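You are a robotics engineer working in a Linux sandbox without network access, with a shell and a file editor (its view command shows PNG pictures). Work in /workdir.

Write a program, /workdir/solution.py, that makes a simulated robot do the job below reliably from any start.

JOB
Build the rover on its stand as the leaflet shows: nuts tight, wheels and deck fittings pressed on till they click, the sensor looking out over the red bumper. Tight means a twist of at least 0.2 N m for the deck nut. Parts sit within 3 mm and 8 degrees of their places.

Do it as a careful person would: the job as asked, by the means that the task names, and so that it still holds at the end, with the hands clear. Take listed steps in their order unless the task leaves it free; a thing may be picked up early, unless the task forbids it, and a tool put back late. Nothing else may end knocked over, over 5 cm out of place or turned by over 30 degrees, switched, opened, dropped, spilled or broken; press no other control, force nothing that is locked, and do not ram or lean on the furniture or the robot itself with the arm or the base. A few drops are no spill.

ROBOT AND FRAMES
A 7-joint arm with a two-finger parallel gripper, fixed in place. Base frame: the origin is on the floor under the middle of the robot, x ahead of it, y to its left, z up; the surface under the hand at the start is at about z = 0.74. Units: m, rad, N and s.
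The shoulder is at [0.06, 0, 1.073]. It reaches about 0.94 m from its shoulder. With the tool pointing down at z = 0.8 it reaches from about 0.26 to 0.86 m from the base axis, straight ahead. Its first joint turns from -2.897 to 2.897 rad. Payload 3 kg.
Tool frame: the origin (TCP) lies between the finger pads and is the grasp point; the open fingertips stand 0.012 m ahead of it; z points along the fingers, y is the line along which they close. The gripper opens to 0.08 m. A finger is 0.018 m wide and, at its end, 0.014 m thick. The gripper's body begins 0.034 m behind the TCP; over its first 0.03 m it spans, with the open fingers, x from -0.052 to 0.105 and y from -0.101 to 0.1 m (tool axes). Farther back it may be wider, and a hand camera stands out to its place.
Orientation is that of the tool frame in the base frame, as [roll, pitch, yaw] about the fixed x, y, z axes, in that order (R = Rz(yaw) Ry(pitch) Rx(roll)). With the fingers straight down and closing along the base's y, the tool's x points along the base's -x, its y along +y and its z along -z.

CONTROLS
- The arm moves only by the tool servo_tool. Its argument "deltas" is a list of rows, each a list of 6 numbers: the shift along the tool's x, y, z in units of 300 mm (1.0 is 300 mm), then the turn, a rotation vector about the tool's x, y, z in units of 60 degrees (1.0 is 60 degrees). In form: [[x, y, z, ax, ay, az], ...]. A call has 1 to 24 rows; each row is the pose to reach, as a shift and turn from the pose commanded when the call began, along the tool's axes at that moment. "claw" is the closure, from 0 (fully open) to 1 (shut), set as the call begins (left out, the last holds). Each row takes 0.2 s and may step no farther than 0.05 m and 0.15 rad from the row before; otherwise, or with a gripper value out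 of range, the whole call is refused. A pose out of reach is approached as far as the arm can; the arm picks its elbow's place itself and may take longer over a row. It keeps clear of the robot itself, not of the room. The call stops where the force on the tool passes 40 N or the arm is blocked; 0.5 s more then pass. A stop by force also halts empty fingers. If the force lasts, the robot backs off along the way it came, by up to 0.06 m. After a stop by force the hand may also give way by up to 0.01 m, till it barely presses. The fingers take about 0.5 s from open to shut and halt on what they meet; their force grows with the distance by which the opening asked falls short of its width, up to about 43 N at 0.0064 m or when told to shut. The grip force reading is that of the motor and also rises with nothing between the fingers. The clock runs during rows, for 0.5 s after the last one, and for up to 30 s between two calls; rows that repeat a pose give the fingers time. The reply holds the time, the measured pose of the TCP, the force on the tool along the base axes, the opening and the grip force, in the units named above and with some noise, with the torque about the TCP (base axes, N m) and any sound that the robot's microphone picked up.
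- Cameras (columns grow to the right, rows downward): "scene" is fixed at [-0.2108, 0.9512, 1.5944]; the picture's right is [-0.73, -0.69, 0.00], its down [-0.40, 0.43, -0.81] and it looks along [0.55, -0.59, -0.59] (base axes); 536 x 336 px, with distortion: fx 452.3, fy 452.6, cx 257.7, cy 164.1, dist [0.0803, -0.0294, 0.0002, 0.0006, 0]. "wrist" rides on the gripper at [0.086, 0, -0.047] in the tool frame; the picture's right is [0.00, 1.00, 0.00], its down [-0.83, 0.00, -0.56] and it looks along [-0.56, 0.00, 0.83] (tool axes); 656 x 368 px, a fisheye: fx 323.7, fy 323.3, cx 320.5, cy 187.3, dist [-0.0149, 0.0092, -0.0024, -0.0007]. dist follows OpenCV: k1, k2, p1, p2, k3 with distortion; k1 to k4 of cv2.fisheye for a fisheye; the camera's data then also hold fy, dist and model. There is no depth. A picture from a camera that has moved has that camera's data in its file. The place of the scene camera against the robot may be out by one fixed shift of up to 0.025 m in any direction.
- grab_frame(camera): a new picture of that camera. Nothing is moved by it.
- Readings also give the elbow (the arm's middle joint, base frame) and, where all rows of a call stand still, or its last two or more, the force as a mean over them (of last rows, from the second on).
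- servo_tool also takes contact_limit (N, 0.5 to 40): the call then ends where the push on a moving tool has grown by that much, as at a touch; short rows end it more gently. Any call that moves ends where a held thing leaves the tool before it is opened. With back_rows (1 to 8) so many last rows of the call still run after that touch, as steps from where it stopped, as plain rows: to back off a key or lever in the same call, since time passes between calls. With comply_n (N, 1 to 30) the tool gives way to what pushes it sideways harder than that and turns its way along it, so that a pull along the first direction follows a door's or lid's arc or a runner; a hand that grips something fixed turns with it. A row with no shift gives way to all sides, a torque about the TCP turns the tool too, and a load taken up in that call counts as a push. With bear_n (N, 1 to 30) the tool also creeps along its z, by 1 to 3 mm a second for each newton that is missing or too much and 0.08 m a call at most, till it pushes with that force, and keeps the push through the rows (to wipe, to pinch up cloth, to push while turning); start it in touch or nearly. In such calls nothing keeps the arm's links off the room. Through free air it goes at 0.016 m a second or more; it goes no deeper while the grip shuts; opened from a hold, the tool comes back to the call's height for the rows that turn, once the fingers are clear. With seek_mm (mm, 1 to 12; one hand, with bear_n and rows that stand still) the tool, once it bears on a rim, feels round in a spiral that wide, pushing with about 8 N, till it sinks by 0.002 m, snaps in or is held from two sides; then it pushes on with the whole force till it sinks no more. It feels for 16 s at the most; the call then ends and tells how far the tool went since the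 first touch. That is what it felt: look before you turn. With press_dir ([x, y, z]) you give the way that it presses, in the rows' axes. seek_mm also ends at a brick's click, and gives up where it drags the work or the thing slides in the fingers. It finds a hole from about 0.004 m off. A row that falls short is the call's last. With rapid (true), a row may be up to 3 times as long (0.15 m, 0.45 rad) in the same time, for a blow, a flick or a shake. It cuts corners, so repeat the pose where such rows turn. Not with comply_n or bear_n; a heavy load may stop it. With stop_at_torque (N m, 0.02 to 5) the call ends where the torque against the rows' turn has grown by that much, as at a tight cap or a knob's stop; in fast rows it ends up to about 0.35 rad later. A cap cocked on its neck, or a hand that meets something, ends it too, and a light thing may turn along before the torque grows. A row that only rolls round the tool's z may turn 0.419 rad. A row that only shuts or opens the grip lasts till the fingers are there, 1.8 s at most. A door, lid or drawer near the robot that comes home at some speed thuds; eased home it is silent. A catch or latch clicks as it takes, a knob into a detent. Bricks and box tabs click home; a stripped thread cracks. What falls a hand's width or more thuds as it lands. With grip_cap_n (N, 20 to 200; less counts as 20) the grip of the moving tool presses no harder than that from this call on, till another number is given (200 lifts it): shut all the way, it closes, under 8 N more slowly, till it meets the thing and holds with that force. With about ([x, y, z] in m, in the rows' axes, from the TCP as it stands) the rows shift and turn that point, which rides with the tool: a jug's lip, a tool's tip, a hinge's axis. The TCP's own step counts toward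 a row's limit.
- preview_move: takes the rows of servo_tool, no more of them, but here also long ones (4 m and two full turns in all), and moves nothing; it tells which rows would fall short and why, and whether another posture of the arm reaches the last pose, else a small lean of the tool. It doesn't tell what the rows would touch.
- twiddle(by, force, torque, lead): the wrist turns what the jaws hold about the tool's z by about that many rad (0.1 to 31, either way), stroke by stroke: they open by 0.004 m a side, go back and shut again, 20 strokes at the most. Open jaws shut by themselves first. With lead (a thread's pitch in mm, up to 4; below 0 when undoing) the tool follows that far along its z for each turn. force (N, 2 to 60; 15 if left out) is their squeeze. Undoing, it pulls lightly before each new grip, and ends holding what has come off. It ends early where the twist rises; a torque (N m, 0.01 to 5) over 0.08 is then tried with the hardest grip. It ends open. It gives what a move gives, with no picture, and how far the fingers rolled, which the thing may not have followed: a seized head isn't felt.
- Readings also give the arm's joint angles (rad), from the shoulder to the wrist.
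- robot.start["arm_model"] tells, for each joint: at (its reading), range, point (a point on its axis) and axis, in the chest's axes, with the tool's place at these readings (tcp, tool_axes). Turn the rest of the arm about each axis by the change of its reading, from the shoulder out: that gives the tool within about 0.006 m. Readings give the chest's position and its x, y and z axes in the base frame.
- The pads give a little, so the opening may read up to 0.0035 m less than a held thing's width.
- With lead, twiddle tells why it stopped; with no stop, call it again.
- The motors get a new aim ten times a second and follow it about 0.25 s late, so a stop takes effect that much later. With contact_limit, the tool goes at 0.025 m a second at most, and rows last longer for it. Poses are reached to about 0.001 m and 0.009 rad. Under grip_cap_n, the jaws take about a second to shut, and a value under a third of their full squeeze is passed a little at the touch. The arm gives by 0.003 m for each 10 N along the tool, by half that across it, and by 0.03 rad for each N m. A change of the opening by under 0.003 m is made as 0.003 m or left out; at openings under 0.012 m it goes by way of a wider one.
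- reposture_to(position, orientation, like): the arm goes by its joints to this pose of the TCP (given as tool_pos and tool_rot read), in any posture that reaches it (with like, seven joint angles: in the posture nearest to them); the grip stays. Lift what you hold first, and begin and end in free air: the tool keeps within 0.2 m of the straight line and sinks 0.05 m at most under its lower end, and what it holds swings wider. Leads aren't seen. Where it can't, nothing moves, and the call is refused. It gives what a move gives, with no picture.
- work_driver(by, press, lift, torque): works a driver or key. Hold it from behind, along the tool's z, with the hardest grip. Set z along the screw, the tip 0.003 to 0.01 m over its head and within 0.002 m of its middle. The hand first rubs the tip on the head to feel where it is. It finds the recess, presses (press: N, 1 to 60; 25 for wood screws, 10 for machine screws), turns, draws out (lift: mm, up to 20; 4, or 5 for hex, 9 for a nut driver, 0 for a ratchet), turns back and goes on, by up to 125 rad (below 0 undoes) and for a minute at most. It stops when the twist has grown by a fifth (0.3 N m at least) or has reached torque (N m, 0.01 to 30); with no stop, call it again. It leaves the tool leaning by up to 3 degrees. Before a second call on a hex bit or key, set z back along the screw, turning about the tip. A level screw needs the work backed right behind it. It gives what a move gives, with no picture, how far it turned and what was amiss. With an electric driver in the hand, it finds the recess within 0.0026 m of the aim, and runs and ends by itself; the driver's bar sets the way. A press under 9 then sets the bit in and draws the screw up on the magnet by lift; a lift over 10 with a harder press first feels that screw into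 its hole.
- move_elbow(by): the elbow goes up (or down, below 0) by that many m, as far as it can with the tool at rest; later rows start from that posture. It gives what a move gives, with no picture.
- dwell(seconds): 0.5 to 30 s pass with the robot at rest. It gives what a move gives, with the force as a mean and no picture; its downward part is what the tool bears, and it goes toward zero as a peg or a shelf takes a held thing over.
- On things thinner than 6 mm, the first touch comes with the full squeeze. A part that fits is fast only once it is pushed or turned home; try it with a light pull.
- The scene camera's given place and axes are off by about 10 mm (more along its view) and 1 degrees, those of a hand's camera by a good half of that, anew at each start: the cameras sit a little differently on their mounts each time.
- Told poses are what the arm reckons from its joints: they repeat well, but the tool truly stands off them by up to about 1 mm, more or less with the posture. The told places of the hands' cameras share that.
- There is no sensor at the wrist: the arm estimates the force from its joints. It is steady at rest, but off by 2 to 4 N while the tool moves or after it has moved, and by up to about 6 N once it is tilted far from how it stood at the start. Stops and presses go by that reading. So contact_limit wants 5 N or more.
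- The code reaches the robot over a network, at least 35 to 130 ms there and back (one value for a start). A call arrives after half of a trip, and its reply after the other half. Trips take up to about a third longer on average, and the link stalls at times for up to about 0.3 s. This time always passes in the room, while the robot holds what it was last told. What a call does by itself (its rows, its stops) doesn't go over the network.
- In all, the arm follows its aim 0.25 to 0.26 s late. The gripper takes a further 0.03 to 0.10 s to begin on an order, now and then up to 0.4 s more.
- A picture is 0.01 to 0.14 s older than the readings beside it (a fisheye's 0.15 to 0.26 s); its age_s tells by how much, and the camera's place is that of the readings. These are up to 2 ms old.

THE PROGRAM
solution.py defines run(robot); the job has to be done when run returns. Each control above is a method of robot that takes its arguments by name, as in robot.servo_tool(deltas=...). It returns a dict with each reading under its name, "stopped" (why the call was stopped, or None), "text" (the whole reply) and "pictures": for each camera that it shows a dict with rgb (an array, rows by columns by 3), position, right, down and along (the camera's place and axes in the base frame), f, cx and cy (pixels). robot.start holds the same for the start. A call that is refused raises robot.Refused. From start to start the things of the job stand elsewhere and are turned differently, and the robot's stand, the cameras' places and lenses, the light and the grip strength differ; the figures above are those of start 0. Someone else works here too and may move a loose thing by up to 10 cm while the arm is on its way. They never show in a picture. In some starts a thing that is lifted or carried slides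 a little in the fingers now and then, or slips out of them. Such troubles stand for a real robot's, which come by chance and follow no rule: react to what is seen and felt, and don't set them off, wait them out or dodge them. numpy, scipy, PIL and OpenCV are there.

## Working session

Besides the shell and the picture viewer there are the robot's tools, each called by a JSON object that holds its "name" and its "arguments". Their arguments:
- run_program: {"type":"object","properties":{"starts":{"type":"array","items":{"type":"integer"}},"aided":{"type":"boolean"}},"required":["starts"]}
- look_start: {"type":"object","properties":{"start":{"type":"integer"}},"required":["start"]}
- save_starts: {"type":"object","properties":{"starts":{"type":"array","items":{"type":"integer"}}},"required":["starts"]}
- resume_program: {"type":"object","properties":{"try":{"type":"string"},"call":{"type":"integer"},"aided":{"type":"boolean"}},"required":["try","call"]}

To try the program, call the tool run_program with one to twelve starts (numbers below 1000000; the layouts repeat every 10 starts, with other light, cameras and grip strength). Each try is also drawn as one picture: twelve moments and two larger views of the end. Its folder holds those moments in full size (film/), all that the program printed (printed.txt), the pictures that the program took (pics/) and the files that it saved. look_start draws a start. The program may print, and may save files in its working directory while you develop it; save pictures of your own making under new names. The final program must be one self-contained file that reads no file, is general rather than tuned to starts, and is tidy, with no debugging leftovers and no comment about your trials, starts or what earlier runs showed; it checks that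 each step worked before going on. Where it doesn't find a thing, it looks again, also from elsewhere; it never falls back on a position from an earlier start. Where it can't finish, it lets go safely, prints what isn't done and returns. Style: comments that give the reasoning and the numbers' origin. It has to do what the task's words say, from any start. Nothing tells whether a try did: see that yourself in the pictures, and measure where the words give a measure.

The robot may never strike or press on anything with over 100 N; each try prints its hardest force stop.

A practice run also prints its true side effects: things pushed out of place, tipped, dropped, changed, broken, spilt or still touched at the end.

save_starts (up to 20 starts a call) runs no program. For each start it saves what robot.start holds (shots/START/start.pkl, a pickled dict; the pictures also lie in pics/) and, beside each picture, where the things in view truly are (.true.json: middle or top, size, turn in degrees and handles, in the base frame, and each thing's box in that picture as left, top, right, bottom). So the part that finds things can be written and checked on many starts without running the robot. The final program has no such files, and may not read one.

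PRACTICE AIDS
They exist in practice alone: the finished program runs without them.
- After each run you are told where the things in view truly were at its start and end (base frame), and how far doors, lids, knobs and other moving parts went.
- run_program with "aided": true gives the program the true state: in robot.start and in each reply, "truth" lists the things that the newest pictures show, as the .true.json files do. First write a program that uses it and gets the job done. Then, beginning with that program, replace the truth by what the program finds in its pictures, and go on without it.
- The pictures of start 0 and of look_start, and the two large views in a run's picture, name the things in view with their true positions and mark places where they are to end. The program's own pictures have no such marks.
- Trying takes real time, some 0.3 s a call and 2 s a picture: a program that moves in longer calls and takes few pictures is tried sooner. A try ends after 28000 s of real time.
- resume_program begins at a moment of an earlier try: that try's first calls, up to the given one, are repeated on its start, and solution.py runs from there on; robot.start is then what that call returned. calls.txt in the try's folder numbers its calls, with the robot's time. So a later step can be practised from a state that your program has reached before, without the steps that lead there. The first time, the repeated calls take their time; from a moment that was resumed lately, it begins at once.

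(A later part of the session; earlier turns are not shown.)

```bash
cd /workdir; sed -n 1,275p runs/015_start100/log.txt | cut -c1-230
```

```text
[2 t2 c1] chassis [0.4464 0.1852 0.7945] [np.float64(0.784760957367158)]
[20 t33 c8] mount [-0.1777  3.0651  2.2635] [ -7.7738 -10.4259  -3.8187] 0.9136 [0.4541 0.1806 0.795 ]
[20 t33 c9] gather deck [np.float64(0.77)]
[20 t33 c11] gather wheel [np.float64(0.65), np.float64(0.62), np.float64(0.6), np.float64(0.6)]
[20 t33 c12] gather control unit [np.float64(0.58)]
[20 t33 c12] gather power pack [np.float64(0.74)]
[20 t33 c13] gather motor [np.float64(0.6), np.float64(0.59), np.float64(0.53), np.float64(0.5)]
[20 t33 c15] gather nut [np.float64(0.48), np.float64(0.37), np.float64(0.37), np.float64(0.36)]
[20 t33 c15] gather beacon [np.float64(0.74), np.float64(0.74)]
[20 t33 c16] gather sensor [np.float64(0.46)]
[20 t33 c18] gather spacer [np.float64(0.61), np.float64(0.55)]
[22 t52 c18] close nut [ 0.5488 -0.0961  0.7476] 0.368 [np.float64(0.64)]
[23 t54 c18] == CHECKPOINT 23 survey
[23 t54 c28] MOVE sensor [0.3961 0.1106 0.751 ] cost 6.1132 to [0.394  0.4426 0.7505] [-0.9976  0.      0.0698]
[25 t68 c28] confirm sensor [0.44] 0.8852 [-0.21  0.18  0.28] [ 0.05 -0.06  0.  ] truth rover deck off [-85.  111.9   1.2] yaw -89.0 tilt 0
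[27 t73 c28] gripped sensor 0.0216 0.022 [-0.64  0.33  0.32] [-0.33  0.28 -0.05] [ 0.6 -0.5 -0.4] lean 15.0612
[30 t78 c28] in hand sensor 0.1119 0.192 [-0.03 -0.   -0.81] [-0.   -2.26  0.  ] 0.0216 truth distance sensor off [-0.5  0.7  0. ] yaw -180.0 tilt 87
[32 t82 c28]     servo_tool deltas=6 contact_limit=7 F [0.9, 0.9, -1.7] M [-0.06, 0.19, 0.08] w 0.0216 ['stopped in row 5: TOUCH']
[32 t82 c28] put sensor [-0.26 -0.05 -0.61] [-0.16 -0.05 -0.3 ]
[36 t87 c28] == CHECKPOINT 36 power pack
[36 t87 c29] MOVE power pack [0.5711 0.2925 0.7504] cost 2.2118 to [0.6191 0.3157 0.75  ] [0. 0. 1.]
[38 t90 c29] confirm power pack [0.73] 0.9028 [ 0.67 -0.02  0.09] [ 0.02 -0.   -0.03] truth power pack off [-1.6  0.7  1.5] yaw -106.0 tilt 0
[40 t96 c29] gripped power pack 0.0577 0.058 [-0.08  0.56  0.25] [-0.1   0.12  0.13] [ 0.   0.7 -0.8] lean 10.0177
[43 t100 c29] in hand power pack 0.584 0.9007 [ 0.46  1.47 -1.2 ] [ 0.17  0.25 -0.06] 0.0577 truth power pack off [-1.3  0.  -0.8] yaw -60.0 tilt 0
[45 t104 c29]     servo_tool deltas=6 contact_limit=7 F [0.1, -0.4, 1.8] M [0.09, 0.12, 0.03] w 0.0577 ['stopped in row 6: TOUCH']
[45 t104 c29] put power pack [-0.48  0.03  0.78] [-0.11 -0.09 -0.12]
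[49 t108 c29] == CHECKPOINT 49 power pack
[49 t108 c30] FIT power pack [0.6191 0.3157 0.75  ] cost 1.4251
[51 t112 c30] confirm power pack [0.84] 0.8947 [0.21 0.15 0.26] [ 0.   -0.13 -0.04] truth power pack off [-1.   1.4  1.3] yaw -60.0 tilt 0
[53 t118 c30] gripped power pack 0.0335 0.034 [-0.35 -0.81 -0.24] [ 0.2  -0.02 -0.15] [ 0.6  1.3 -0.1] lean 0.1345
[56 t122 c31] in hand power pack 0.8143 0.8615 [-0.1   0.08 -1.37] [-0.09 -0.11  0.07] 0.0335 truth power pack off [ 0.5  0.5 -0.4] yaw -90.0 tilt 0
[56 t122 c31] rover 0.8108 411.5064 [-0.08  0.14  0.  ] [-0.    0.   -0.08] truth power pack off [ -0.8   0.4 -24.7] yaw -90.0 tilt 0
[58 t126 c31]     servo_tool deltas=7 contact_limit=10 F [-1.1, -0.4, -0.8] M [-0.05, -0.01, 0.14] w 0.0335 ['stopped in row 7: TOUCH']
[58 t126 c31]    short -0.4705 [-0.51  0.25  0.  ] [ 0.07 -0.    0.03]
[58 t126 c31]    short -0.4705 [-0.51  0.25  0.  ] [ 0.07 -0.    0.03]
[58 t126 c31]    short -0.4705 [-0.51  0.25  0.  ] [ 0.07 -0.    0.03]
[61 t128 c31] seated power pack 0.8842 177.6995 [-0.37 -0.05  0.32] [-0.07 -0.43 -0.18] truth power pack off [-0.8  0.5  1.5] yaw -90.0 tilt 0
[62 t130 c31] == CHECKPOINT 62 power pack
[62 t130 c31] FIT motor [0.3105 0.3137 0.7516] cost 1.7409
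[64 t132 c31] confirm motor [0.49, 0.33] 0.73 [-0.51  0.74 -0.06] [0.01 0.06 0.08] truth drive motor off [-1.7 -0.2  0.7] yaw 19.0 tilt 90
[66 t138 c31] gripped motor 0.0182 0.019 [ 0.19  0.27 -0.43] [-0.18  0.17  0.09] [-1.8 -0.3  0.6] lean 0.0627
[70 t146 c31] in hand motor 0.0836 0.673 [-2.2   1.2  -1.53] [0.09 0.4  0.51] 0.0182 truth drive motor off [ 0.8 -0.5  0.2] yaw 180.0 tilt 90
[70 t146 c31] SLID
[70 t146 c31] rover 0.7515 387.3164 [0.37 1.47 0.  ] [ 0.   -0.    0.46] truth power pack off [-1.1 -1.   7.3] yaw -90.0 tilt 0
[72 t150 c31]     servo_tool deltas=7 contact_limit=10 F [-1.0, 1.5, 1.2] M [-0.13, -0.03, 0.1] w 0.0182 ['stopped in row 7: TOUCH']
[72 t150 c31]    short 1.3594 [ 0.33 -0.01 -0.  ] [ 0.03  0.28 -0.24]
[72 t150 c31]    short 1.3594 [ 0.33 -0.01 -0.  ] [ 0.03  0.28 -0.24]
[72 t150 c31]    short 1.3594 [ 0.33 -0.01 -0.  ] [ 0.03  0.28 -0.24]
[75 t152 c31] seated motor 0.7507 108.1414 [-0.11  0.33 -0.19] [-0.05 -1.11 -0.18] truth drive motor off [-1.3 -0.7  1. ] yaw -179.0 tilt 90
[76 t154 c31] == CHECKPOINT 76 motor
[76 t154 c32] FIT motor [0.4521 0.3347 0.7515] cost 4.1817
[80 t165 c32] confirm motor [0.56, 0.42] 0.7363 [ 0.05 -1.19  0.09] [-0.07 -0.02  0.04] truth drive motor off [-0.8 -0.5  0.6] yaw 4.0 tilt 90
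[82 t171 c32] gripped motor 0.0611 0.062 [ 0.45  0.89 -0.61] [ 0.05 -0.04 -0.11] [-0.3  0.1 -0.4] lean 0.0732
[86 t180 c32] in hand motor 0.459 0.5593 [0.06 0.33 0.16] [ 0.09 -2.95 -0.06] 0.0611 truth drive motor off [-1.6 -0.5 -0.5] yaw -179.0 tilt 90
[86 t180 c32] rover 0.843 413.1592 [ 0.   -1.13 -0.  ] [ 0.   -0.    0.14] truth power pack off [-1.2  0.1  7.3] yaw -90.0 tilt 0
[88 t183 c32]     servo_tool deltas=7 contact_limit=10 F [-1.6, 1.2, 0.3] M [-0.04, -0.22, 0.05] w 0.0611 ['stopped in row 7: TOUCH']
[88 t183 c32]    short -0.4143 [-0.87 -0.67  0.  ] [ 0.04 -0.03 -0.09]
[88 t183 c32]    short -0.4143 [-0.87 -0.67  0.  ] [ 0.04 -0.03 -0.09]
[88 t183 c32]    short -0.4143 [-0.87 -0.67  0.  ] [ 0.04 -0.03 -0.09]
[91 t186 c32] seated motor 0.7693 132.6172 [0.39 0.19 0.39] [-1.14  0.57  0.03] truth drive motor off [-0.6  0.5  0.9] yaw -179.0 tilt 90
[92 t188 c32] == CHECKPOINT 92 motor
[92 t188 c33] FIT motor [0.3292 0.386  0.7515] cost 1.5102
[94 t191 c33] confirm motor [0.57, 0.38] 0.7981 [-0.23 -1.57 -0.01] [-0.02  0.03  0.55] truth drive motor off [-1.7 -0.6  0.6] yaw 172.0 tilt 90
[96 t196 c33] gripped motor 0.0182 0.019 [ 0.38 -0.04  0.16] [ 0.01  0.03 -0.09] [-1.5  1.2 -1.9] lean 0.0423
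[100 t205 c33] in hand motor 0.4054 0.6535 [ 0.74  0.57 -0.53] [0.   1.59 0.28] 0.0182 truth drive motor off [-1.2  0.1 -0.6] yaw 0.0 tilt 90
[100 t205 c33] rover 0.7327 393.5842 [-0.6  -1.05  0.  ] [-0.    0.   -0.43] truth power pack off [-0.6  1.2  7.3] yaw -90.0 tilt 0
[102 t209 c33]     servo_tool deltas=7 contact_limit=10 F [-0.9, -0.6, 0.2] M [-0.05, -0.05, 0.06] w 0.0182 ['stopped in row 7: TOUCH']
[102 t209 c33]    short -0.3402 [-0.75  0.42 -0.  ] [-0.05  0.02  0.01]
[102 t209 c33]    short -0.3402 [-0.75  0.42 -0.  ] [-0.05  0.02  0.01]
[102 t209 c33]    short -0.3402 [-0.75  0.42 -0.  ] [-0.05  0.02  0.01]
[105 t212 c33] seated motor 0.6213 101.4207 [ 0.08 -0.08 -0.52] [ 0.1  -0.01  0.71] truth drive motor off [0.4 0.1 1.1] yaw -1.0 tilt 90
[106 t214 c33] == CHECKPOINT 106 motor
[106 t214 c34] MOVE motor [0.536  0.3981 0.7516] cost 2.33 to [0.533  0.3533 0.7515] [0. 0. 1.]
[108 t217 c34] confirm motor [0.57, 0.42] 0.7324 [0.77 0.48 0.18] [-0.03  0.01 -0.35] truth drive motor off [-1.9  0.8  0.8] yaw 173.0 tilt 90
[110 t223 c34] gripped motor 0.0616 0.062 [-0.07 -0.65 -0.27] [ 0.16  0.15 -0.14] [ 0.9  1.  -1.4] lean 0.0535
[113 t226 c34] in hand motor 0.3913 0.489 [ 1.71  0.87 -1.24] [-0.02 -3.45 -0.04] 0.0616 truth drive motor off [-1.5 -0.1 -0.8] yaw 150.0 tilt 90
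[115 t231 c34]     servo_tool deltas=6 contact_limit=7 F [-0.1, 0.6, 1.2] M [-0.01, 0.02, 0.11] w 0.0616 ['stopped in row 6: TOUCH']
[115 t231 c34] put motor [-0.68 -0.19  0.43] [ 0.24 -0.09 -0.09]
[119 t235 c34] == CHECKPOINT 119 motor
[119 t235 c35] FIT motor [0.5291 0.3463 0.7515] cost 1.494
[121 t239 c35] confirm motor [0.51, 0.33] 0.7379 [-0.1   1.49  0.08] [ 0.   -0.02  0.3 ] truth drive motor off [-1.5 -0.   0.6] yaw 150.0 tilt 90
[123 t244 c35] gripped motor 0.0182 0.019 [-0.29 -0.72  0.18] [-0.02  0.02 -0.02] [ 0.7 -0.3  0.5] lean 0.0229
[127 t253 c35] in hand motor 0.2745 0.6779 [0.73 0.57 0.83] [0.05 0.89 0.22] 0.0182 truth drive motor off [-0.4  0.2 -1.9] yaw 0.0 tilt 90
[127 t253 c35] SLID
[127 t253 c36] rover 0.6036 333.1085 [ 0.49  0.2  -0.  ] [-0.    0.   -0.46] truth power pack off [-1.   1.   7.3] yaw -90.0 tilt 0
[129 t256 c36]     servo_tool deltas=6 contact_limit=10 F [-0.2, 2.0, -1.5] M [-0.05, 0.04, 0.06] w 0.0182 ['stopped in row 6: TOUCH']
[129 t256 c36]    short -1.0149 [-0.28  0.77  0.  ] [ 0.18 -0.07 -0.1 ]
[129 t256 c36]    short -1.0149 [-0.28  0.77  0.  ] [ 0.18 -0.07 -0.1 ]
[129 t256 c36]    short -1.0149 [-0.28  0.77  0.  ] [ 0.18 -0.07 -0.1 ]
[132 t259 c36] seated motor 0.7859 101.422 [-0.29  0.28 -0.09] [-0.11  0.16  0.35] truth drive motor off [-1.9  0.2  1.2] yaw 0.0 tilt 90
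[133 t261 c36] == CHECKPOINT 133 motor
[133 t261 c36] FIT spacer [0.4472 0.5377 0.7515] cost 0.7505
[135 t265 c36] confirm spacer [0.68] 0.9161 [-0.9   0.57  0.01] [ 0.    0.   -5.78] truth spacer off [-1.7  1.1  0.5] yaw -49.0 tilt 0
[137 t270 c36] gripped spacer 0.014 0.0148 [ 0.24 -0.85 -0.35] [ 0.32 -0.23 -0.18] [-1.3  1.4 -1.4] lean 0.0034
[140 t275 c37] in hand spacer 0.1472 0.4556 [-0.39  0.3  -1.05] [ 0.07 -2.4   0.  ] 0.014 truth spacer off [-0.9  0.1 -0. ] yaw -140.0 tilt 1
[140 t275 c37] rover 0.649 267.0514 [-0.5  -0.42  0.  ] [-0.    0.   -0.06] truth power pack off [-0.5  0.4  7.3] yaw -91.0 tilt 0
[142 t281 c37]     servo_tool deltas=18 contact_limit=10 F [-2.5, 1.5, 0.2] M [-0.1, -0.2, 0.11] w 0.014 ['stopped in row 18: TOUCH']
[142 t281 c37]    short -0.5602 [-0.29 -0.2   0.  ] [ 0.07  0.09 -0.09]
[142 t281 c37]    short -0.5602 [-0.29 -0.2   0.  ] [ 0.07  0.09 -0.09]
[142 t281 c37]    short -0.5602 [-0.29 -0.2   0.  ] [ 0.07  0.09 -0.09]
[145 t284 c37] seated spacer 0.751 36.1594 [-0.15 -0.66 -0.17] [0.05 0.22 0.  ] truth spacer off [0.4 0.9 0.9] yaw -140.0 tilt 0
[146 t286 c37] == CHECKPOINT 146 spacer
[146 t286 c38] MOVE spacer [0.4472 0.2459 0.7516] cost 3.3721 to [0.4405 0.3465 0.7515] [0. 0. 1.]
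[148 t291 c38] confirm spacer [0.83] 0.9537 [-0.67 -0.06  0.01] [-0.    0.    4.97] truth spacer off [-1.5  0.8  0.6] yaw -12.0 tilt 0
[150 t296 c38] gripped spacer 0.0138 0.0148 [-0.8  -0.    0.42] [-0.24 -0.2  -0.08] [-0.4  1.2  1.2] lean 45.0019
[153 t299 c39] in hand spacer 0.2553 0.9073 [ 1.59  0.7  -2.1 ] [ 0.1  -0.14  0.1 ] 0.0138 truth spacer off [-0.4  0.9 -0.9] yaw -18.0 tilt 1
[153 t299 c39] SLID
[155 t304 c39]     servo_tool deltas=6 contact_limit=7 F [-0.1, 0.2, 1.2] M [0.02, 0.05, 0.03] w 0.0138 ['stopped in row 5: TOUCH']
[155 t304 c39] put spacer [0.88 0.37 2.5 ] [ 0.37  0.09 -0.24]
[159 t308 c39] == CHECKPOINT 159 spacer
[159 t308 c40] FIT spacer [0.4406 0.3465 0.7515] cost 0.7502
[161 t311 c40] confirm spacer [0.69] 0.8669 [0.67 0.07 0.08] [0.02 0.   4.96] truth spacer off [-1.7  1.6  0.6] yaw -19.0 tilt 0
[163 t316 c40] gripped spacer 0.014 0.0148 [-0.04  0.06 -0.1 ] [ 0.02 -0.26 -0.01] [-1.6  1.5  0.5] lean 0.0239
[166 t322 c40] in hand spacer 0.4285 0.5343 [ 0.46 -0.03 -1.04] [ 0.01 -5.78  0.  ] 0.014 truth spacer off [-0.1  1.1 -0.6] yaw -113.0 tilt 0
[166 t322 c40] rover 0.6761 369.8773 [ 0.88  0.33 -0.  ] [-0.    0.   -0.08] truth power pack off [-1.4  0.1  7.3] yaw -91.0 tilt 0
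[168 t328 c40]     servo_tool deltas=18 contact_limit=10 F [-0.2, 0.2, -0.4] M [0.05, -0.11, 0.17] w 0.014 ['stopped in row 18: TOUCH']
[168 t328 c40]    short -0.3532 [-0.89  0.01  0.  ] [-0.05  0.13 -0.11]
[168 t328 c40]    short -0.3532 [-0.89  0.01  0.  ] [-0.05  0.13 -0.11]
[168 t328 c40]    short -0.3532 [-0.89  0.01  0.  ] [-0.05  0.13 -0.11]
[171 t331 c40] seated spacer 0.6827 35.9557 [-0.03 -0.29  0.06] [-0.26  0.09  0.  ] truth spacer off [-0.4  0.4  1.2] yaw -113.0 tilt 0
[172 t333 c40] == CHECKPOINT 172 spacer
[172 t333 c41] FIT deck [ 0.4802 -0.0005  0.7501] cost 0.0665
[174 t335 c41] confirm deck [0.91] 0.9697 [-0.59 -0.38  0.68] [ 0.08  0.06 -0.1 ] truth rover deck off [-0.2  0.9  0.8] yaw -89.0 tilt 0
[176 t341 c41] gripped deck 0.0296 0.03 [ 0.15 -0.06  0.28] [-0.21 -0.05 -0.26] [ 0.1 -0.1 -0.9] lean 0.128
[179 t346 c41] in hand deck 0.132 0.9184 [0.47 0.4  2.46] [-0.2  -1.97  0.21] 0.0296 truth rover deck off [ 1.   0.1 -4.4] yaw -91.0 tilt 1
[179 t346 c41] SLID
[179 t346 c41] rover 0.0 0 [0. 0. 0.] [0. 0. 0.] truth power pack off [-1.4  0.1  7.3] yaw -90.0 tilt 0
[181 t351 c41]     servo_tool deltas=11 contact_limit=10 F [-1.0, -1.7, -0.1] M [0.12, -0.15, 0.08] w 0.0296 ['stopped in row 11: TOUCH']
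[181 t351 c41]    short 0.8128 [-0.77 -0.24 -0.02] [-0.25 -0.27  0.09]
[181 t351 c41]    short 0.8128 [-0.77 -0.24 -0.02] [-0.25 -0.27  0.09]
[181 t351 c41]    short 0.8128 [-0.77 -0.24 -0.02] [-0.25 -0.27  0.09]
[184 t354 c41] seated deck 0.9727 157.3693 [-0.27  0.67  0.41] [-0.01  0.32 -0.13] truth rover deck off [-1.4  1.2  1. ] yaw -91.0 tilt 0
[185 t356 c41] == CHECKPOINT 185 deck
[185 t356 c42] FIT nut [ 0.4504 -0.2558  0.7475] cost 0.994
[187 t360 c42] confirm nut [0.51] 0.7202 [0.4  0.75 0.01] [ 0.01 -0.   -4.5 ] truth deck nut off [-0.2  0.9  0.5] yaw -37.0 tilt 0
[189 t365 c42] gripped nut 0.0252 0.0255 [-1.02  0.12  0.34] [-0.2   0.01  0.18] [ 1.3 -0.5 -0.8] lean 0.0138
[192 t371 c42] in hand nut 0.4877 0.5249 [-3.94  0.19  1.38] [-0.03 -2.11 -0.  ] 0.0252 truth deck nut off [-0.8  0.8 -0.2] yaw -32.0 tilt 1
[192 t371 c42] rover 0.7481 161.7086 [ 0.34 -0.12 -0.  ] [ 0.   -0.    0.02] truth rover deck off [-1.7  1.3  1. ] yaw -91.0 tilt 0
[194 t375 c42]     servo_tool deltas=9 contact_limit=10 F [-1.4, 1.6, -0.2] M [-0.22, -0.16, 0.07] w 0.0252 ['stopped in row 8: TOUCH']
[194 t375 c42]    short 5.932 [-0.34 -0.82 -0.  ] [0.1  0.18 0.31]
[194 t375 c42]    short 5.932 [-0.34 -0.82 -0.  ] [0.1  0.18 0.31]
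[194 t375 c42]    short 5.932 [-0.34 -0.82 -0.  ] [0.1  0.18 0.31]
[197 t439 c43]     twiddle by=31 force=20 torque=0.45 lead=1 F [0.3, -1.2, -2.1] M [0.16, 0.04, 0.03] w 0.0395 ['fingers rolled: 18.85', 'strokes: 7']
[198 t499 c43]     twiddle by=31 force=20 torque=0.45 lead=1 F [0.1, -0.2, -1.4] M [0.13, 0.14, 0.04] w 0.0395 ['fingers rolled: 15.708', 'strokes: 6']
[199 t544 c43]     twiddle by=31 force=20 torque=0.45 lead=1 F [-0.6, -0.9, -1.1] M [0.11, -0.04, 0.1] w 0.0403 ['fingers rolled: 6.528', 'strokes: 5', 'stopped: it turns too hard, or the strokes slip, at about 0.33 N m']
[200 t574 c43]     twiddle by=31 force=20 torque=0.45 lead=1 F [1.0, 1.3, -2.1] M [-0.1, 0.16, 0.07] w 0.0403 ['fingers rolled: 4.014', 'strokes: 4', 'stopped: it turns too hard, or the strokes slip, at about 0.36 N m']
[204 t584 c43]     servo_tool deltas=20 stop_at_torque=0.22 F [0.6, 0.4, -3.2] M [-0.07, 0.25, -0.07] w 0.0247 ['stopped in row 20: the torque grew by the amount asked; the commanded pose is now the measured one']
[208 t588 c43] seated nut 0.2197 69.8776 [-0.11 -0.06 -0.  ] [ 0.01 -0.01  0.  ] truth deck nut off [-1.7  1.7  0.9] yaw -60.0 tilt 0
[214 t601 c44] seated nut 0.6443 125.7663 [ 0.8  -0.89  0.41] [ 0.24  0.1  -0.  ] truth deck nut off [-1.7  1.7  0.9] yaw -60.0 tilt 0
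[216 t604 c44] rover 0.9435 227.7413 [-1.31  0.45  0.  ] [-0.    0.   -1.15] truth rover deck off [-0.4  1.   1. ] yaw -92.0 tilt 0
[217 t606 c44] == CHECKPOINT 217 nut
[217 t606 c44] FIT nut [ 0.5496 -0.0956  0.7475] cost 1.1265
[219 t610 c45] confirm nut [0.52] 0.7272 [-1.41 -0.03  0.07] [ 0.02  0.   -7.23] truth deck nut off [-0.8  1.4  0.6] yaw -8.0 tilt 0
[221 t616 c45] gripped nut 0.0252 0.0255 [ 0.26  0.62 -0.52] [-0.11  0.02  0.23] [ 1.3 -0.4  0.7] lean 0.0299
[224 t620 c45] in hand nut 0.2795 0.424 [-5.07  0.36  2.67] [-0.   -1.82 -0.  ] 0.0252 truth deck nut off [-1.   0.8 -0.8] yaw -48.0 tilt 1
[224 t620 c46] rover 0.7148 246.3204 [0.48 0.27 0.  ] [ 0.  -0.   0.1] truth rover deck off [-0.9  0.8  1.1] yaw -92.0 tilt 0
[226 t624 c46]     servo_tool deltas=9 contact_limit=10 F [0.8, -0.3, 0.5] M [0.05, 0.05, 0.11] w 0.0252 ['stopped in row 7: TOUCH']
[226 t624 c46]    short 5.9308 [-0.6  -0.49 -0.  ] [ 0.05 -0.01 -0.  ]
[226 t624 c46]    short 5.9308 [-0.6  -0.49 -0.  ] [ 0.05 -0.01 -0.  ]
[226 t624 c46]    short 5.9308 [-0.6  -0.49 -0.  ] [ 0.05 -0.01 -0.  ]
[229 t687 c46]     twiddle by=31 force=20 torque=0.45 lead=1 F [0.1, 0.8, -0.9] M [0.01, 0.03, -0.03] w 0.0395 ['fingers rolled: 18.151', 'strokes: 7']
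[230 t756 c46]     twiddle by=31 force=20 torque=0.45 lead=1 F [-0.2, -0.1, -0.7] M [0.01, 0.02, 0.16] w 0.0395 ['fingers rolled: 18.85', 'strokes: 7']
[231 t792 c46]     twiddle by=31 force=20 torque=0.45 lead=1 F [0.5, 1.2, -1.3] M [-0.13, 0.11, 0.06] w 0.0403 ['fingers rolled: 4.555', 'strokes: 4', 'stopped: it turns too hard, or the strokes slip, at about 0.34 N m']
[232 t854 c46]     twiddle by=31 force=20 torque=0.45 lead=1 F [-2.0, 1.0, -1.3] M [-0.15, -0.16, 0.0] w 0.0393 ['fingers rolled: 16.755', 'strokes: 6']
[236 t858 c46]     servo_tool deltas=20 stop_at_torque=0.22 F [-1.0, -0.1, -2.7] M [-0.19, 0.06, 0.03] w 0.0252 ['stopped in row 3: the torque grew by the amount asked; the commanded pose is now the measured one']
[240 t862 c46] seated nut 0.6707 69.9925 [0.22 0.2  0.21] [-0.03  0.08  0.  ] truth deck nut off [-0.9  0.8  1.2] yaw -74.0 tilt 0
[242 t865 c46] rover 0.9325 213.0777 [-0.65  0.02  0.  ] [ 0.   -0.    0.02] truth rover deck off [-0.3  0.7  1.1] yaw -91.0 tilt 0
[243 t867 c46] == CHECKPOINT 243 nut
[243 t867 c47] FIT wheel [ 0.433  -0.1762  0.7734] cost 1.0314
[245 t870 c47] confirm wheel [0.53, 0.41] 0.7413 [-0.03  0.11 -0.29] [ 0.01 -0.92  0.  ] truth rover wheel off [-1.1  0.1  0.5] yaw 8.0 tilt 90
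[247 t877 c47] gripped wheel 0.0549 0.056 [ 0.09 -0.83  0.62] [0.09 0.13 0.07] [-2.7  0.4 -1.4] lean 0.0125
[250 t881 c47] in hand wheel 0.2741 0.7115 [-1.61  1.15  0.7 ] [ 0.    0.88 -0.01] 0.0549 truth rover wheel off [-0.9 -0.2 -1.2] yaw -1.0 tilt 90
[250 t881 c47] SLID
[250 t881 c48] rover 0.7881 22.1804 [ 0.01 -0.56 -0.  ] [-0.  0. -0.] truth rover deck off [-0.3  1.3  1.1] yaw -91.0 tilt 0
[252 t885 c48]     servo_tool deltas=8 contact_limit=10 F [0.7, -5.9, -3.6] M [-0.15, -0.16, 0.15] w 0.0549 ['heard: snap']
[252 t885 c48]    short -3.3225 [ 0.01 -0.34  0.71] [-0.07  0.3  -0.41]
[252 t885 c48]    short -3.3225 [ 0.01 -0.34  0.71] [-0.07  0.3  -0.41]
[252 t885 c48]    short -3.3225 [ 0.01 -0.34  0.71] [-0.07  0.3  -0.41]
[252 t885 c48]    short -3.3225 [ 0.01 -0.34  0.71] [-0.07  0.3  -0.41]
[252 t885 c48]    short -3.3225 [ 0.01 -0.34  0.71] [-0.07  0.3  -0.41]
[252 t885 c48]    short -3.3225 [ 0.01 -0.34  0.71] [-0.07  0.3  -0.41]
[255 t888 c48] seated wheel 0.4803 180.4782 [ 0.34  0.65 -0.88] [ 0.41  1.38 -0.  ] truth rover wheel off [-1.6 -1.7  0.8] yaw 5.0 tilt 91
[256 t890 c48] == CHECKPOINT 256 wheel
[256 t890 c48] FIT wheel [ 0.532  -0.1629  0.7733] cost 1.0034
[258 t893 c48] confirm wheel [0.51, 0.4] 0.7409 [-1.9   0.13 -0.45] [0.01 0.29 0.  ] truth rover wheel off [-0.9  0.3  0.4] yaw 8.0 tilt 90
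[260 t899 c48] gripped wheel 0.0549 0.056 [-0.68 -0.72 -0.55] [-0.32  0.18 -0.14] [0.8 0.6 0. ] lean 0.0111
[264 t908 c49] in hand wheel 0.1244 0.701 [-2.45 -0.85  5.44] [-0.    0.55  0.01] 0.0546 truth rover wheel off [ 1.6 -0.  -4.8] yaw 180.0 tilt 90
[264 t908 c49] SLID
[264 t908 c49] rover 0.8475 31.4892 [-0.57 -0.13  0.  ] [ 0.   -0.    0.89] truth rover deck off [-0.7  0.7  1.1] yaw -90.0 tilt 0
[266 t912 c49]     servo_tool deltas=8 contact_limit=10 F [-0.7, 3.8, -1.5] M [-0.19, -0.04, 0.01] w 0.0546 ['stopped in row 6: TOUCH']
[266 t912 c49]    short 6.3815 [-0.   -0.11 -0.88] [0.07 0.18 0.2 ]
[266 t912 c49]    short 6.3815 [-0.   -0.11 -0.88] [0.07 0.18 0.2 ]
[266 t912 c49]    short 6.3815 [-0.   -0.11 -0.88] [0.07 0.18 0.2 ]
[267 t914 c49]     servo_tool deltas=12 contact_limit=18 F [-1.0, 5.5, -1.3] M [-0.13, -0.07, 0.01] w 0.0546 ['stopped in row 7: TOUCH']
[267 t914 c49]    short 6.2817 [-0.01 -0.1  -1.08] [ 0.01  0.18 -0.21]
[268 t917 c49]     servo_tool deltas=12 contact_limit=28 F [-0.8, 4.5, -0.1] M [0.07, -0.02, 0.06] w 0.0549 ['stopped in row 9: TOUCH']
[268 t917 c49]    short 5.3877 [-0.01  0.12 -1.68] [-0.23  0.18  0.02]
[269 t919 c49]    short -5.9322 [-0.   -0.49 -1.38] [-0.23 -0.16 -0.38]
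[273 t924 c50] seated wheel 0.4649 179.1622 [ 0.08 -0.24  0.53] [-0.84 -0.22  0.  ] truth rover wheel off [-0.6 -1.4  1.9] yaw -162.0 tilt 93
[274 t926 c50] == CHECKPOINT 274 wheel
[274 t926 c50] FIT wheel [0.5223 0.4884 0.7736] cost 0.8958
[277 t934 c50] confirm wheel [0.62, 0.43] 0.8173 [0.85 0.   0.26] [-0.08 -0.56 -0.  ] truth rover wheel off [-2.6  1.2  0.6] yaw 30.0 tilt 90
[279 t940 c50] gripped wheel 0.0549 0.056 [ 0.33 -0.03 -0.25] [ 0.21  0.2  -0.06] [-0.6 -0.6 -0.2] lean 0.0823
[282 t945 c51] in hand wheel 0.2697 0.8557 [-0.6   1.07  0.39] [0.   0.85 0.09] 0.0549 truth rover wheel off [-1.5  1.  -1. ] yaw -2.0 tilt 90
[282 t945 c51] SLID
[282 t945 c51] rover 0.815 66.9012 [ 1.73  0.49 -0.  ] [-0.    0.   -0.75] truth rover deck off [-1.4  0.3  1.1] yaw -92.0 tilt 0
[284 t949 c51]     servo_tool deltas=8 contact_limit=10 F [1.1, 3.2, -4.5] M [-0.17, 0.29, 0.07] w 0.0549 ['heard: snap', 'stopped in row 8: TOUCH']
[284 t949 c51]    short 0.0224 [0.   0.14 0.04] [ 0.04 -0.12 -0.45]
[284 t949 c51]    short 0.0224 [0.   0.14 0.04] [ 0.04 -0.12 -0.45]
[284 t949 c51]    short 0.0224 [0.   0.14 0.04] [ 0.04 -0.12 -0.45]
[284 t949 c51]    short 0.0224 [0.   0.14 0.04] [ 0.04 -0.12 -0.45]
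[284 t949 c51]    short 0.0224 [0.   0.14 0.04] [ 0.04 -0.12 -0.45]
[284 t949 c51]    short 0.0224 [0.   0.14 0.04] [ 0.04 -0.12 -0.45]
[287 t952 c51] seated wheel 0.8765 76.4942 [ 0.01 -0.53 -0.55] [-0.26  0.24 -0.  ] truth rover wheel off [-1.4  2.1  1.2] yaw 4.0 tilt 91
[288 t954 c51] == CHECKPOINT 288 wheel
[288 t954 c51] FIT wheel [0.6091 0.5375 0.7735] cost 0.9606
[290 t956 c52] confirm wheel [0.62, 0.44] 0.8268 [ 2.15 -0.04  0.56] [-0.09 -0.39 -0.  ] truth rover wheel off [-2.   0.9  0.4] yaw 30.0 tilt 90
[292 t962 c52] gripped wheel 0.0549 0.056 [-0.95 -1.34 -0.36] [ 0.09 -0.25  0.03] [-0.8  0.6  0.5] lean 0.0889
[296 t972 c53] in hand wheel 0.7983 0.845 [-2.11 -0.11  0.47] [0.   1.05 0.05] 0.0549 truth rover wheel off [-0.4  0.1 -0.3] yaw 179.0 tilt 90
[296 t972 c53] rover 0.1805 68.7719 [-1.14  1.22  0.  ] [-0.    0.   -0.88] truth rover deck off [-0.3  0.3  1.1] yaw -91.0 tilt 0
[298 t976 c53]     servo_tool deltas=8 contact_limit=10 F [-0.8, 0.7, -4.3] M [-0.11, 0.05, 0.0] w 0.0549 ['stopped in row 6: TOUCH']
[298 t976 c53]    short 6.4008 [0.   1.17 0.48] [-0.04  0.04  0.24]
[298 t976 c53]    short 6.4008 [0.   1.17 0.48] [-0.04  0.04  0.24]
[298 t976 c53]    short 6.4008 [0.   1.17 0.48] [-0.04  0.04  0.24]
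[299 t979 c53]     servo_tool deltas=12 contact_limit=18 F [3.0, -2.9, -2.7] M [-0.07, -0.02, 0.07] w 0.0549 ['heard: snap', 'stopped in row 9: TOUCH']
[299 t979 c53]    short -0.6993 [0.   1.1  0.88] [-0.04 -0.42  0.53]
[299 t979 c53]    short -0.6993 [0.   1.1  0.88] [-0.04 -0.42  0.53]
[299 t979 c53]    short -0.6993 [0.   1.1  0.88] [-0.04 -0.42  0.53]
[302 t982 c53] seated wheel 0.8577 78.0245 [ 0.85 -0.5  -0.36] [ 0.12 -0.52 -0.02] truth rover wheel off [-1.5 -0.2  1.1] yaw -177.0 tilt 91
[303 t984 c53] == CHECKPOINT 303 wheel
[303 t984 c54] MOVE control unit [0.5511 0.1113 0.7517] cost 4.3375 to [ 0.5392 -0.002   0.7515] [0. 0. 1.]
[305 t988 c55] confirm control unit [0.64] 0.9172 [-0.4  -0.2   0.43] [-0.    0.    0.11] truth rover wheel off [ 39.6  -1.6 -52.9] yaw 3.0 tilt 91
[307 t994 c55] gripped control unit 0.0556 0.056 [-0.51 -0.35  0.12] [-0.1  -0.01  0.21] [-0.7 -0.9 -3.2] lean 39.9975
[310 t999 c55] in hand control unit 0.7391 0.8931 [ 0.06  0.2  -1.14] [ 0.24 -1.99 -0.19] 0.0556 truth control unit off [ 0.8  0.7 -0.5] yaw 90.0 tilt 0
[312 t1003 c55]     servo_tool deltas=6 contact_limit=7 F [1.6, -1.6, -0.7] M [0.0, 0.28, -0.09] w 0.0556 ['stopped in row 5: TOUCH']
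[312 t1003 c55] put control unit [-0.27  0.31  0.72] [-0.02  0.03  0.08]
[316 t1008 c55] == CHECKPOINT 316 control unit
[316 t1008 c57] FIT control unit [ 0.5392 -0.002   0.7515] cost 3.752
[318 t1011 c57] confirm control unit [0.6] 0.8416 [-0.44  0.75  0.28] [-0.   -0.08  0.37] truth control unit off [-0.3  0.3  0.8] yaw 90.0 tilt 0
[320 t1017 c57] gripped control unit 0.0556 0.056 [-0.14 -0.36  0.08] [ 0.04  0.03 -0.06] [-1.5  0.3  1.1] lean 0.0818
[323 t1022 c58] in hand control unit 0.6905 0.8469 [ 0.12 -0.25 -1.38] [ 0.23  0.01 -0.13] 0.0556 truth control unit off [1.  0.8 0. ] yaw 88.0 tilt 1
[323 t1022 c58] rover 0.9691 97.8567 [-0.7  -0.55  0.  ] [-0.   0.  -0.3] truth rover deck off [-0.7  0.9  1.1] yaw -92.0 tilt 0
[325 t1026 c58]     servo_tool deltas=10 contact_limit=10 F [-1.4, 0.5, 0.2] M [-0.03, -0.05, 0.12] w 0.0556 ['stopped in row 10: TOUCH']
[325 t1026 c58]    short 1.1521 [-0.67 -0.46 -0.  ] [-0.28 -0.05 -0.02]
[325 t1026 c58]    short 1.1521 [-0.67 -0.46 -0.  ] [-0.28 -0.05 -0.02]
[325 t1026 c58]    short 1.1521 [-0.67 -0.46 -0.  ] [-0.28 -0.05 -0.02]
[326 t1028 c58]     servo_tool deltas=9 contact_limit=18 F [0.5, 0.9, -3.9] M [-0.05, 0.03, 0.04] w 0.0556 ['heard: snap', 'stopped in row 6: TOUCH']
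[326 t1028 c58]    short 0.051 [-0.27 -0.28 -0.  ] [-0.28 -0.17 -0.02]
[326 t1028 c58]    short 0.051 [-0.27 -0.28 -0.  ] [-0.28 -0.17 -0.02]
[326 t1028 c58]    short 0.051 [-0.27 -0.28 -0.  ] [-0.28 -0.17 -0.02]
[329 t1030 c58] seated control unit 0.8706 240.7598 [-0.26  0.32  0.65] [-0.22 -0.17  0.02] truth rover deck off [11.3  0.6  6. ] yaw -92.0 tilt 0
[330 t1032 c58] == CHECKPOINT 330 control unit
[330 t1032 c61] MOVE beacon [0.2884 0.239  0.7484] cost 3.9176 to [0.294  0.3384 0.7483] [0. 1. 0.]
[332 t1037 c62] confirm beacon [0.91] 0.9625 [-0.63  0.    1.23] [-0.  -1.6  0. ] truth beacon light off [-0.1  0.4  0.4] yaw 14.0 tilt 90
[334 t1042 c62] gripped beacon 0.0151 0.016 [ 0.14  0.69 -0.15] [-0.32  0.    0.14] [ 0.3  0.1 -0.2] lean 0.0006
[337 t1049 c63] in hand beacon 0.2253 0.6027 [-0.89  0.57 -0.56] [0.   4.56 0.06] 0.0151 truth beacon light off [-0.8  0.8  0.3] yaw -12.0 tilt 90
[337 t1049 c63] SLID
[339 t1053 c63]     servo_tool deltas=6 contact_limit=7 F [-0.1, 0.2, -0.3] M [0.02, -0.05, 0.11] w 0.0151 ['stopped in row 4: TOUCH']
[339 t1053 c63] put beacon [0.53 1.23 0.52] [ 0.26  0.3  -0.32]
[343 t1057 c63] == CHECKPOINT 343 beacon
[343 t1057 c65] MOVE beacon [0.294  0.3503 0.7483] cost 4.9236 to [0.294  0.3503 0.7405] [0. 0. 1.]
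[345 t1063 c66] confirm beacon [0.84] 0.9634 [-3.64 -0.05 -0.41] [-0.01  0.56  0.  ] truth beacon light off [-1.4 -0.1  0.2] yaw 1.0 tilt 90
[347 t1068 c66] gripped beacon 0.0151 0.016 [ 0.5  -0.07 -0.45] [-0.36  0.19  0.03] [-2.2 -2.7 -0.6] lean 54.9874
[349 t1074 c66]     servo_tool deltas=20 F [-2.0, 0.0, 2.1] M [0.19, -0.19, 0.17] w 0.0 ['heard: thud', 'stopped in row 16: the held thing left the tool; the commanded pose is now the measured one']
[349 t1074 c66] TROUBLE the arm was stopped on its way
[350 t1075 c66]     dwell seconds=0.5 F [-1.7, 0.4, 1.1] M [0.07, -0.16, 0.16] w 0.0 ['heard: thud, thud']
[350 t1075 c66] == CHECKPOINT 350 beacon
[357 t1089 c67] rover 0.6964 267.0964 [0.13 0.78 0.  ] [ 0.   -0.    0.09] truth rover deck off [-0.9  0.1  1.1] yaw -92.0 tilt 0
[357 t1089 c68] confirm sensor [0.62] 0.8317 [-0.01 -0.82 -0.09] [-1.27 -0.01  0.08] truth rover wheel off [ -4.7 218.5 -53.9] yaw 3.0 tilt 91
[357 t1089 c68] gather beacon []
[377 t1128 c71] gather beacon []
[398 t1166 c74] gather beacon []
[398 t1166 c78] MOVE beacon [ 0.4558 -0.1051  0.7483] cost 0.7277 to [ 0.4625 -0.0486  0.7483] [0. 1. 0.]
[400 t1175 c78] confirm beacon [0.85] 0.9749 [ 0.47 -0.03 -1.07] [-0.02 -1.59 -0.  ] truth beacon light off [0.9 1.2 0.3] yaw -161.0 tilt 90
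[402 t1180 c78] gripped beacon 0.0151 0.016 [ 0.25 -0.38  0.38] [ 0.09 -0.02 -0.17] [ 0.1  0.2 -0.5] lean 0.0162
```

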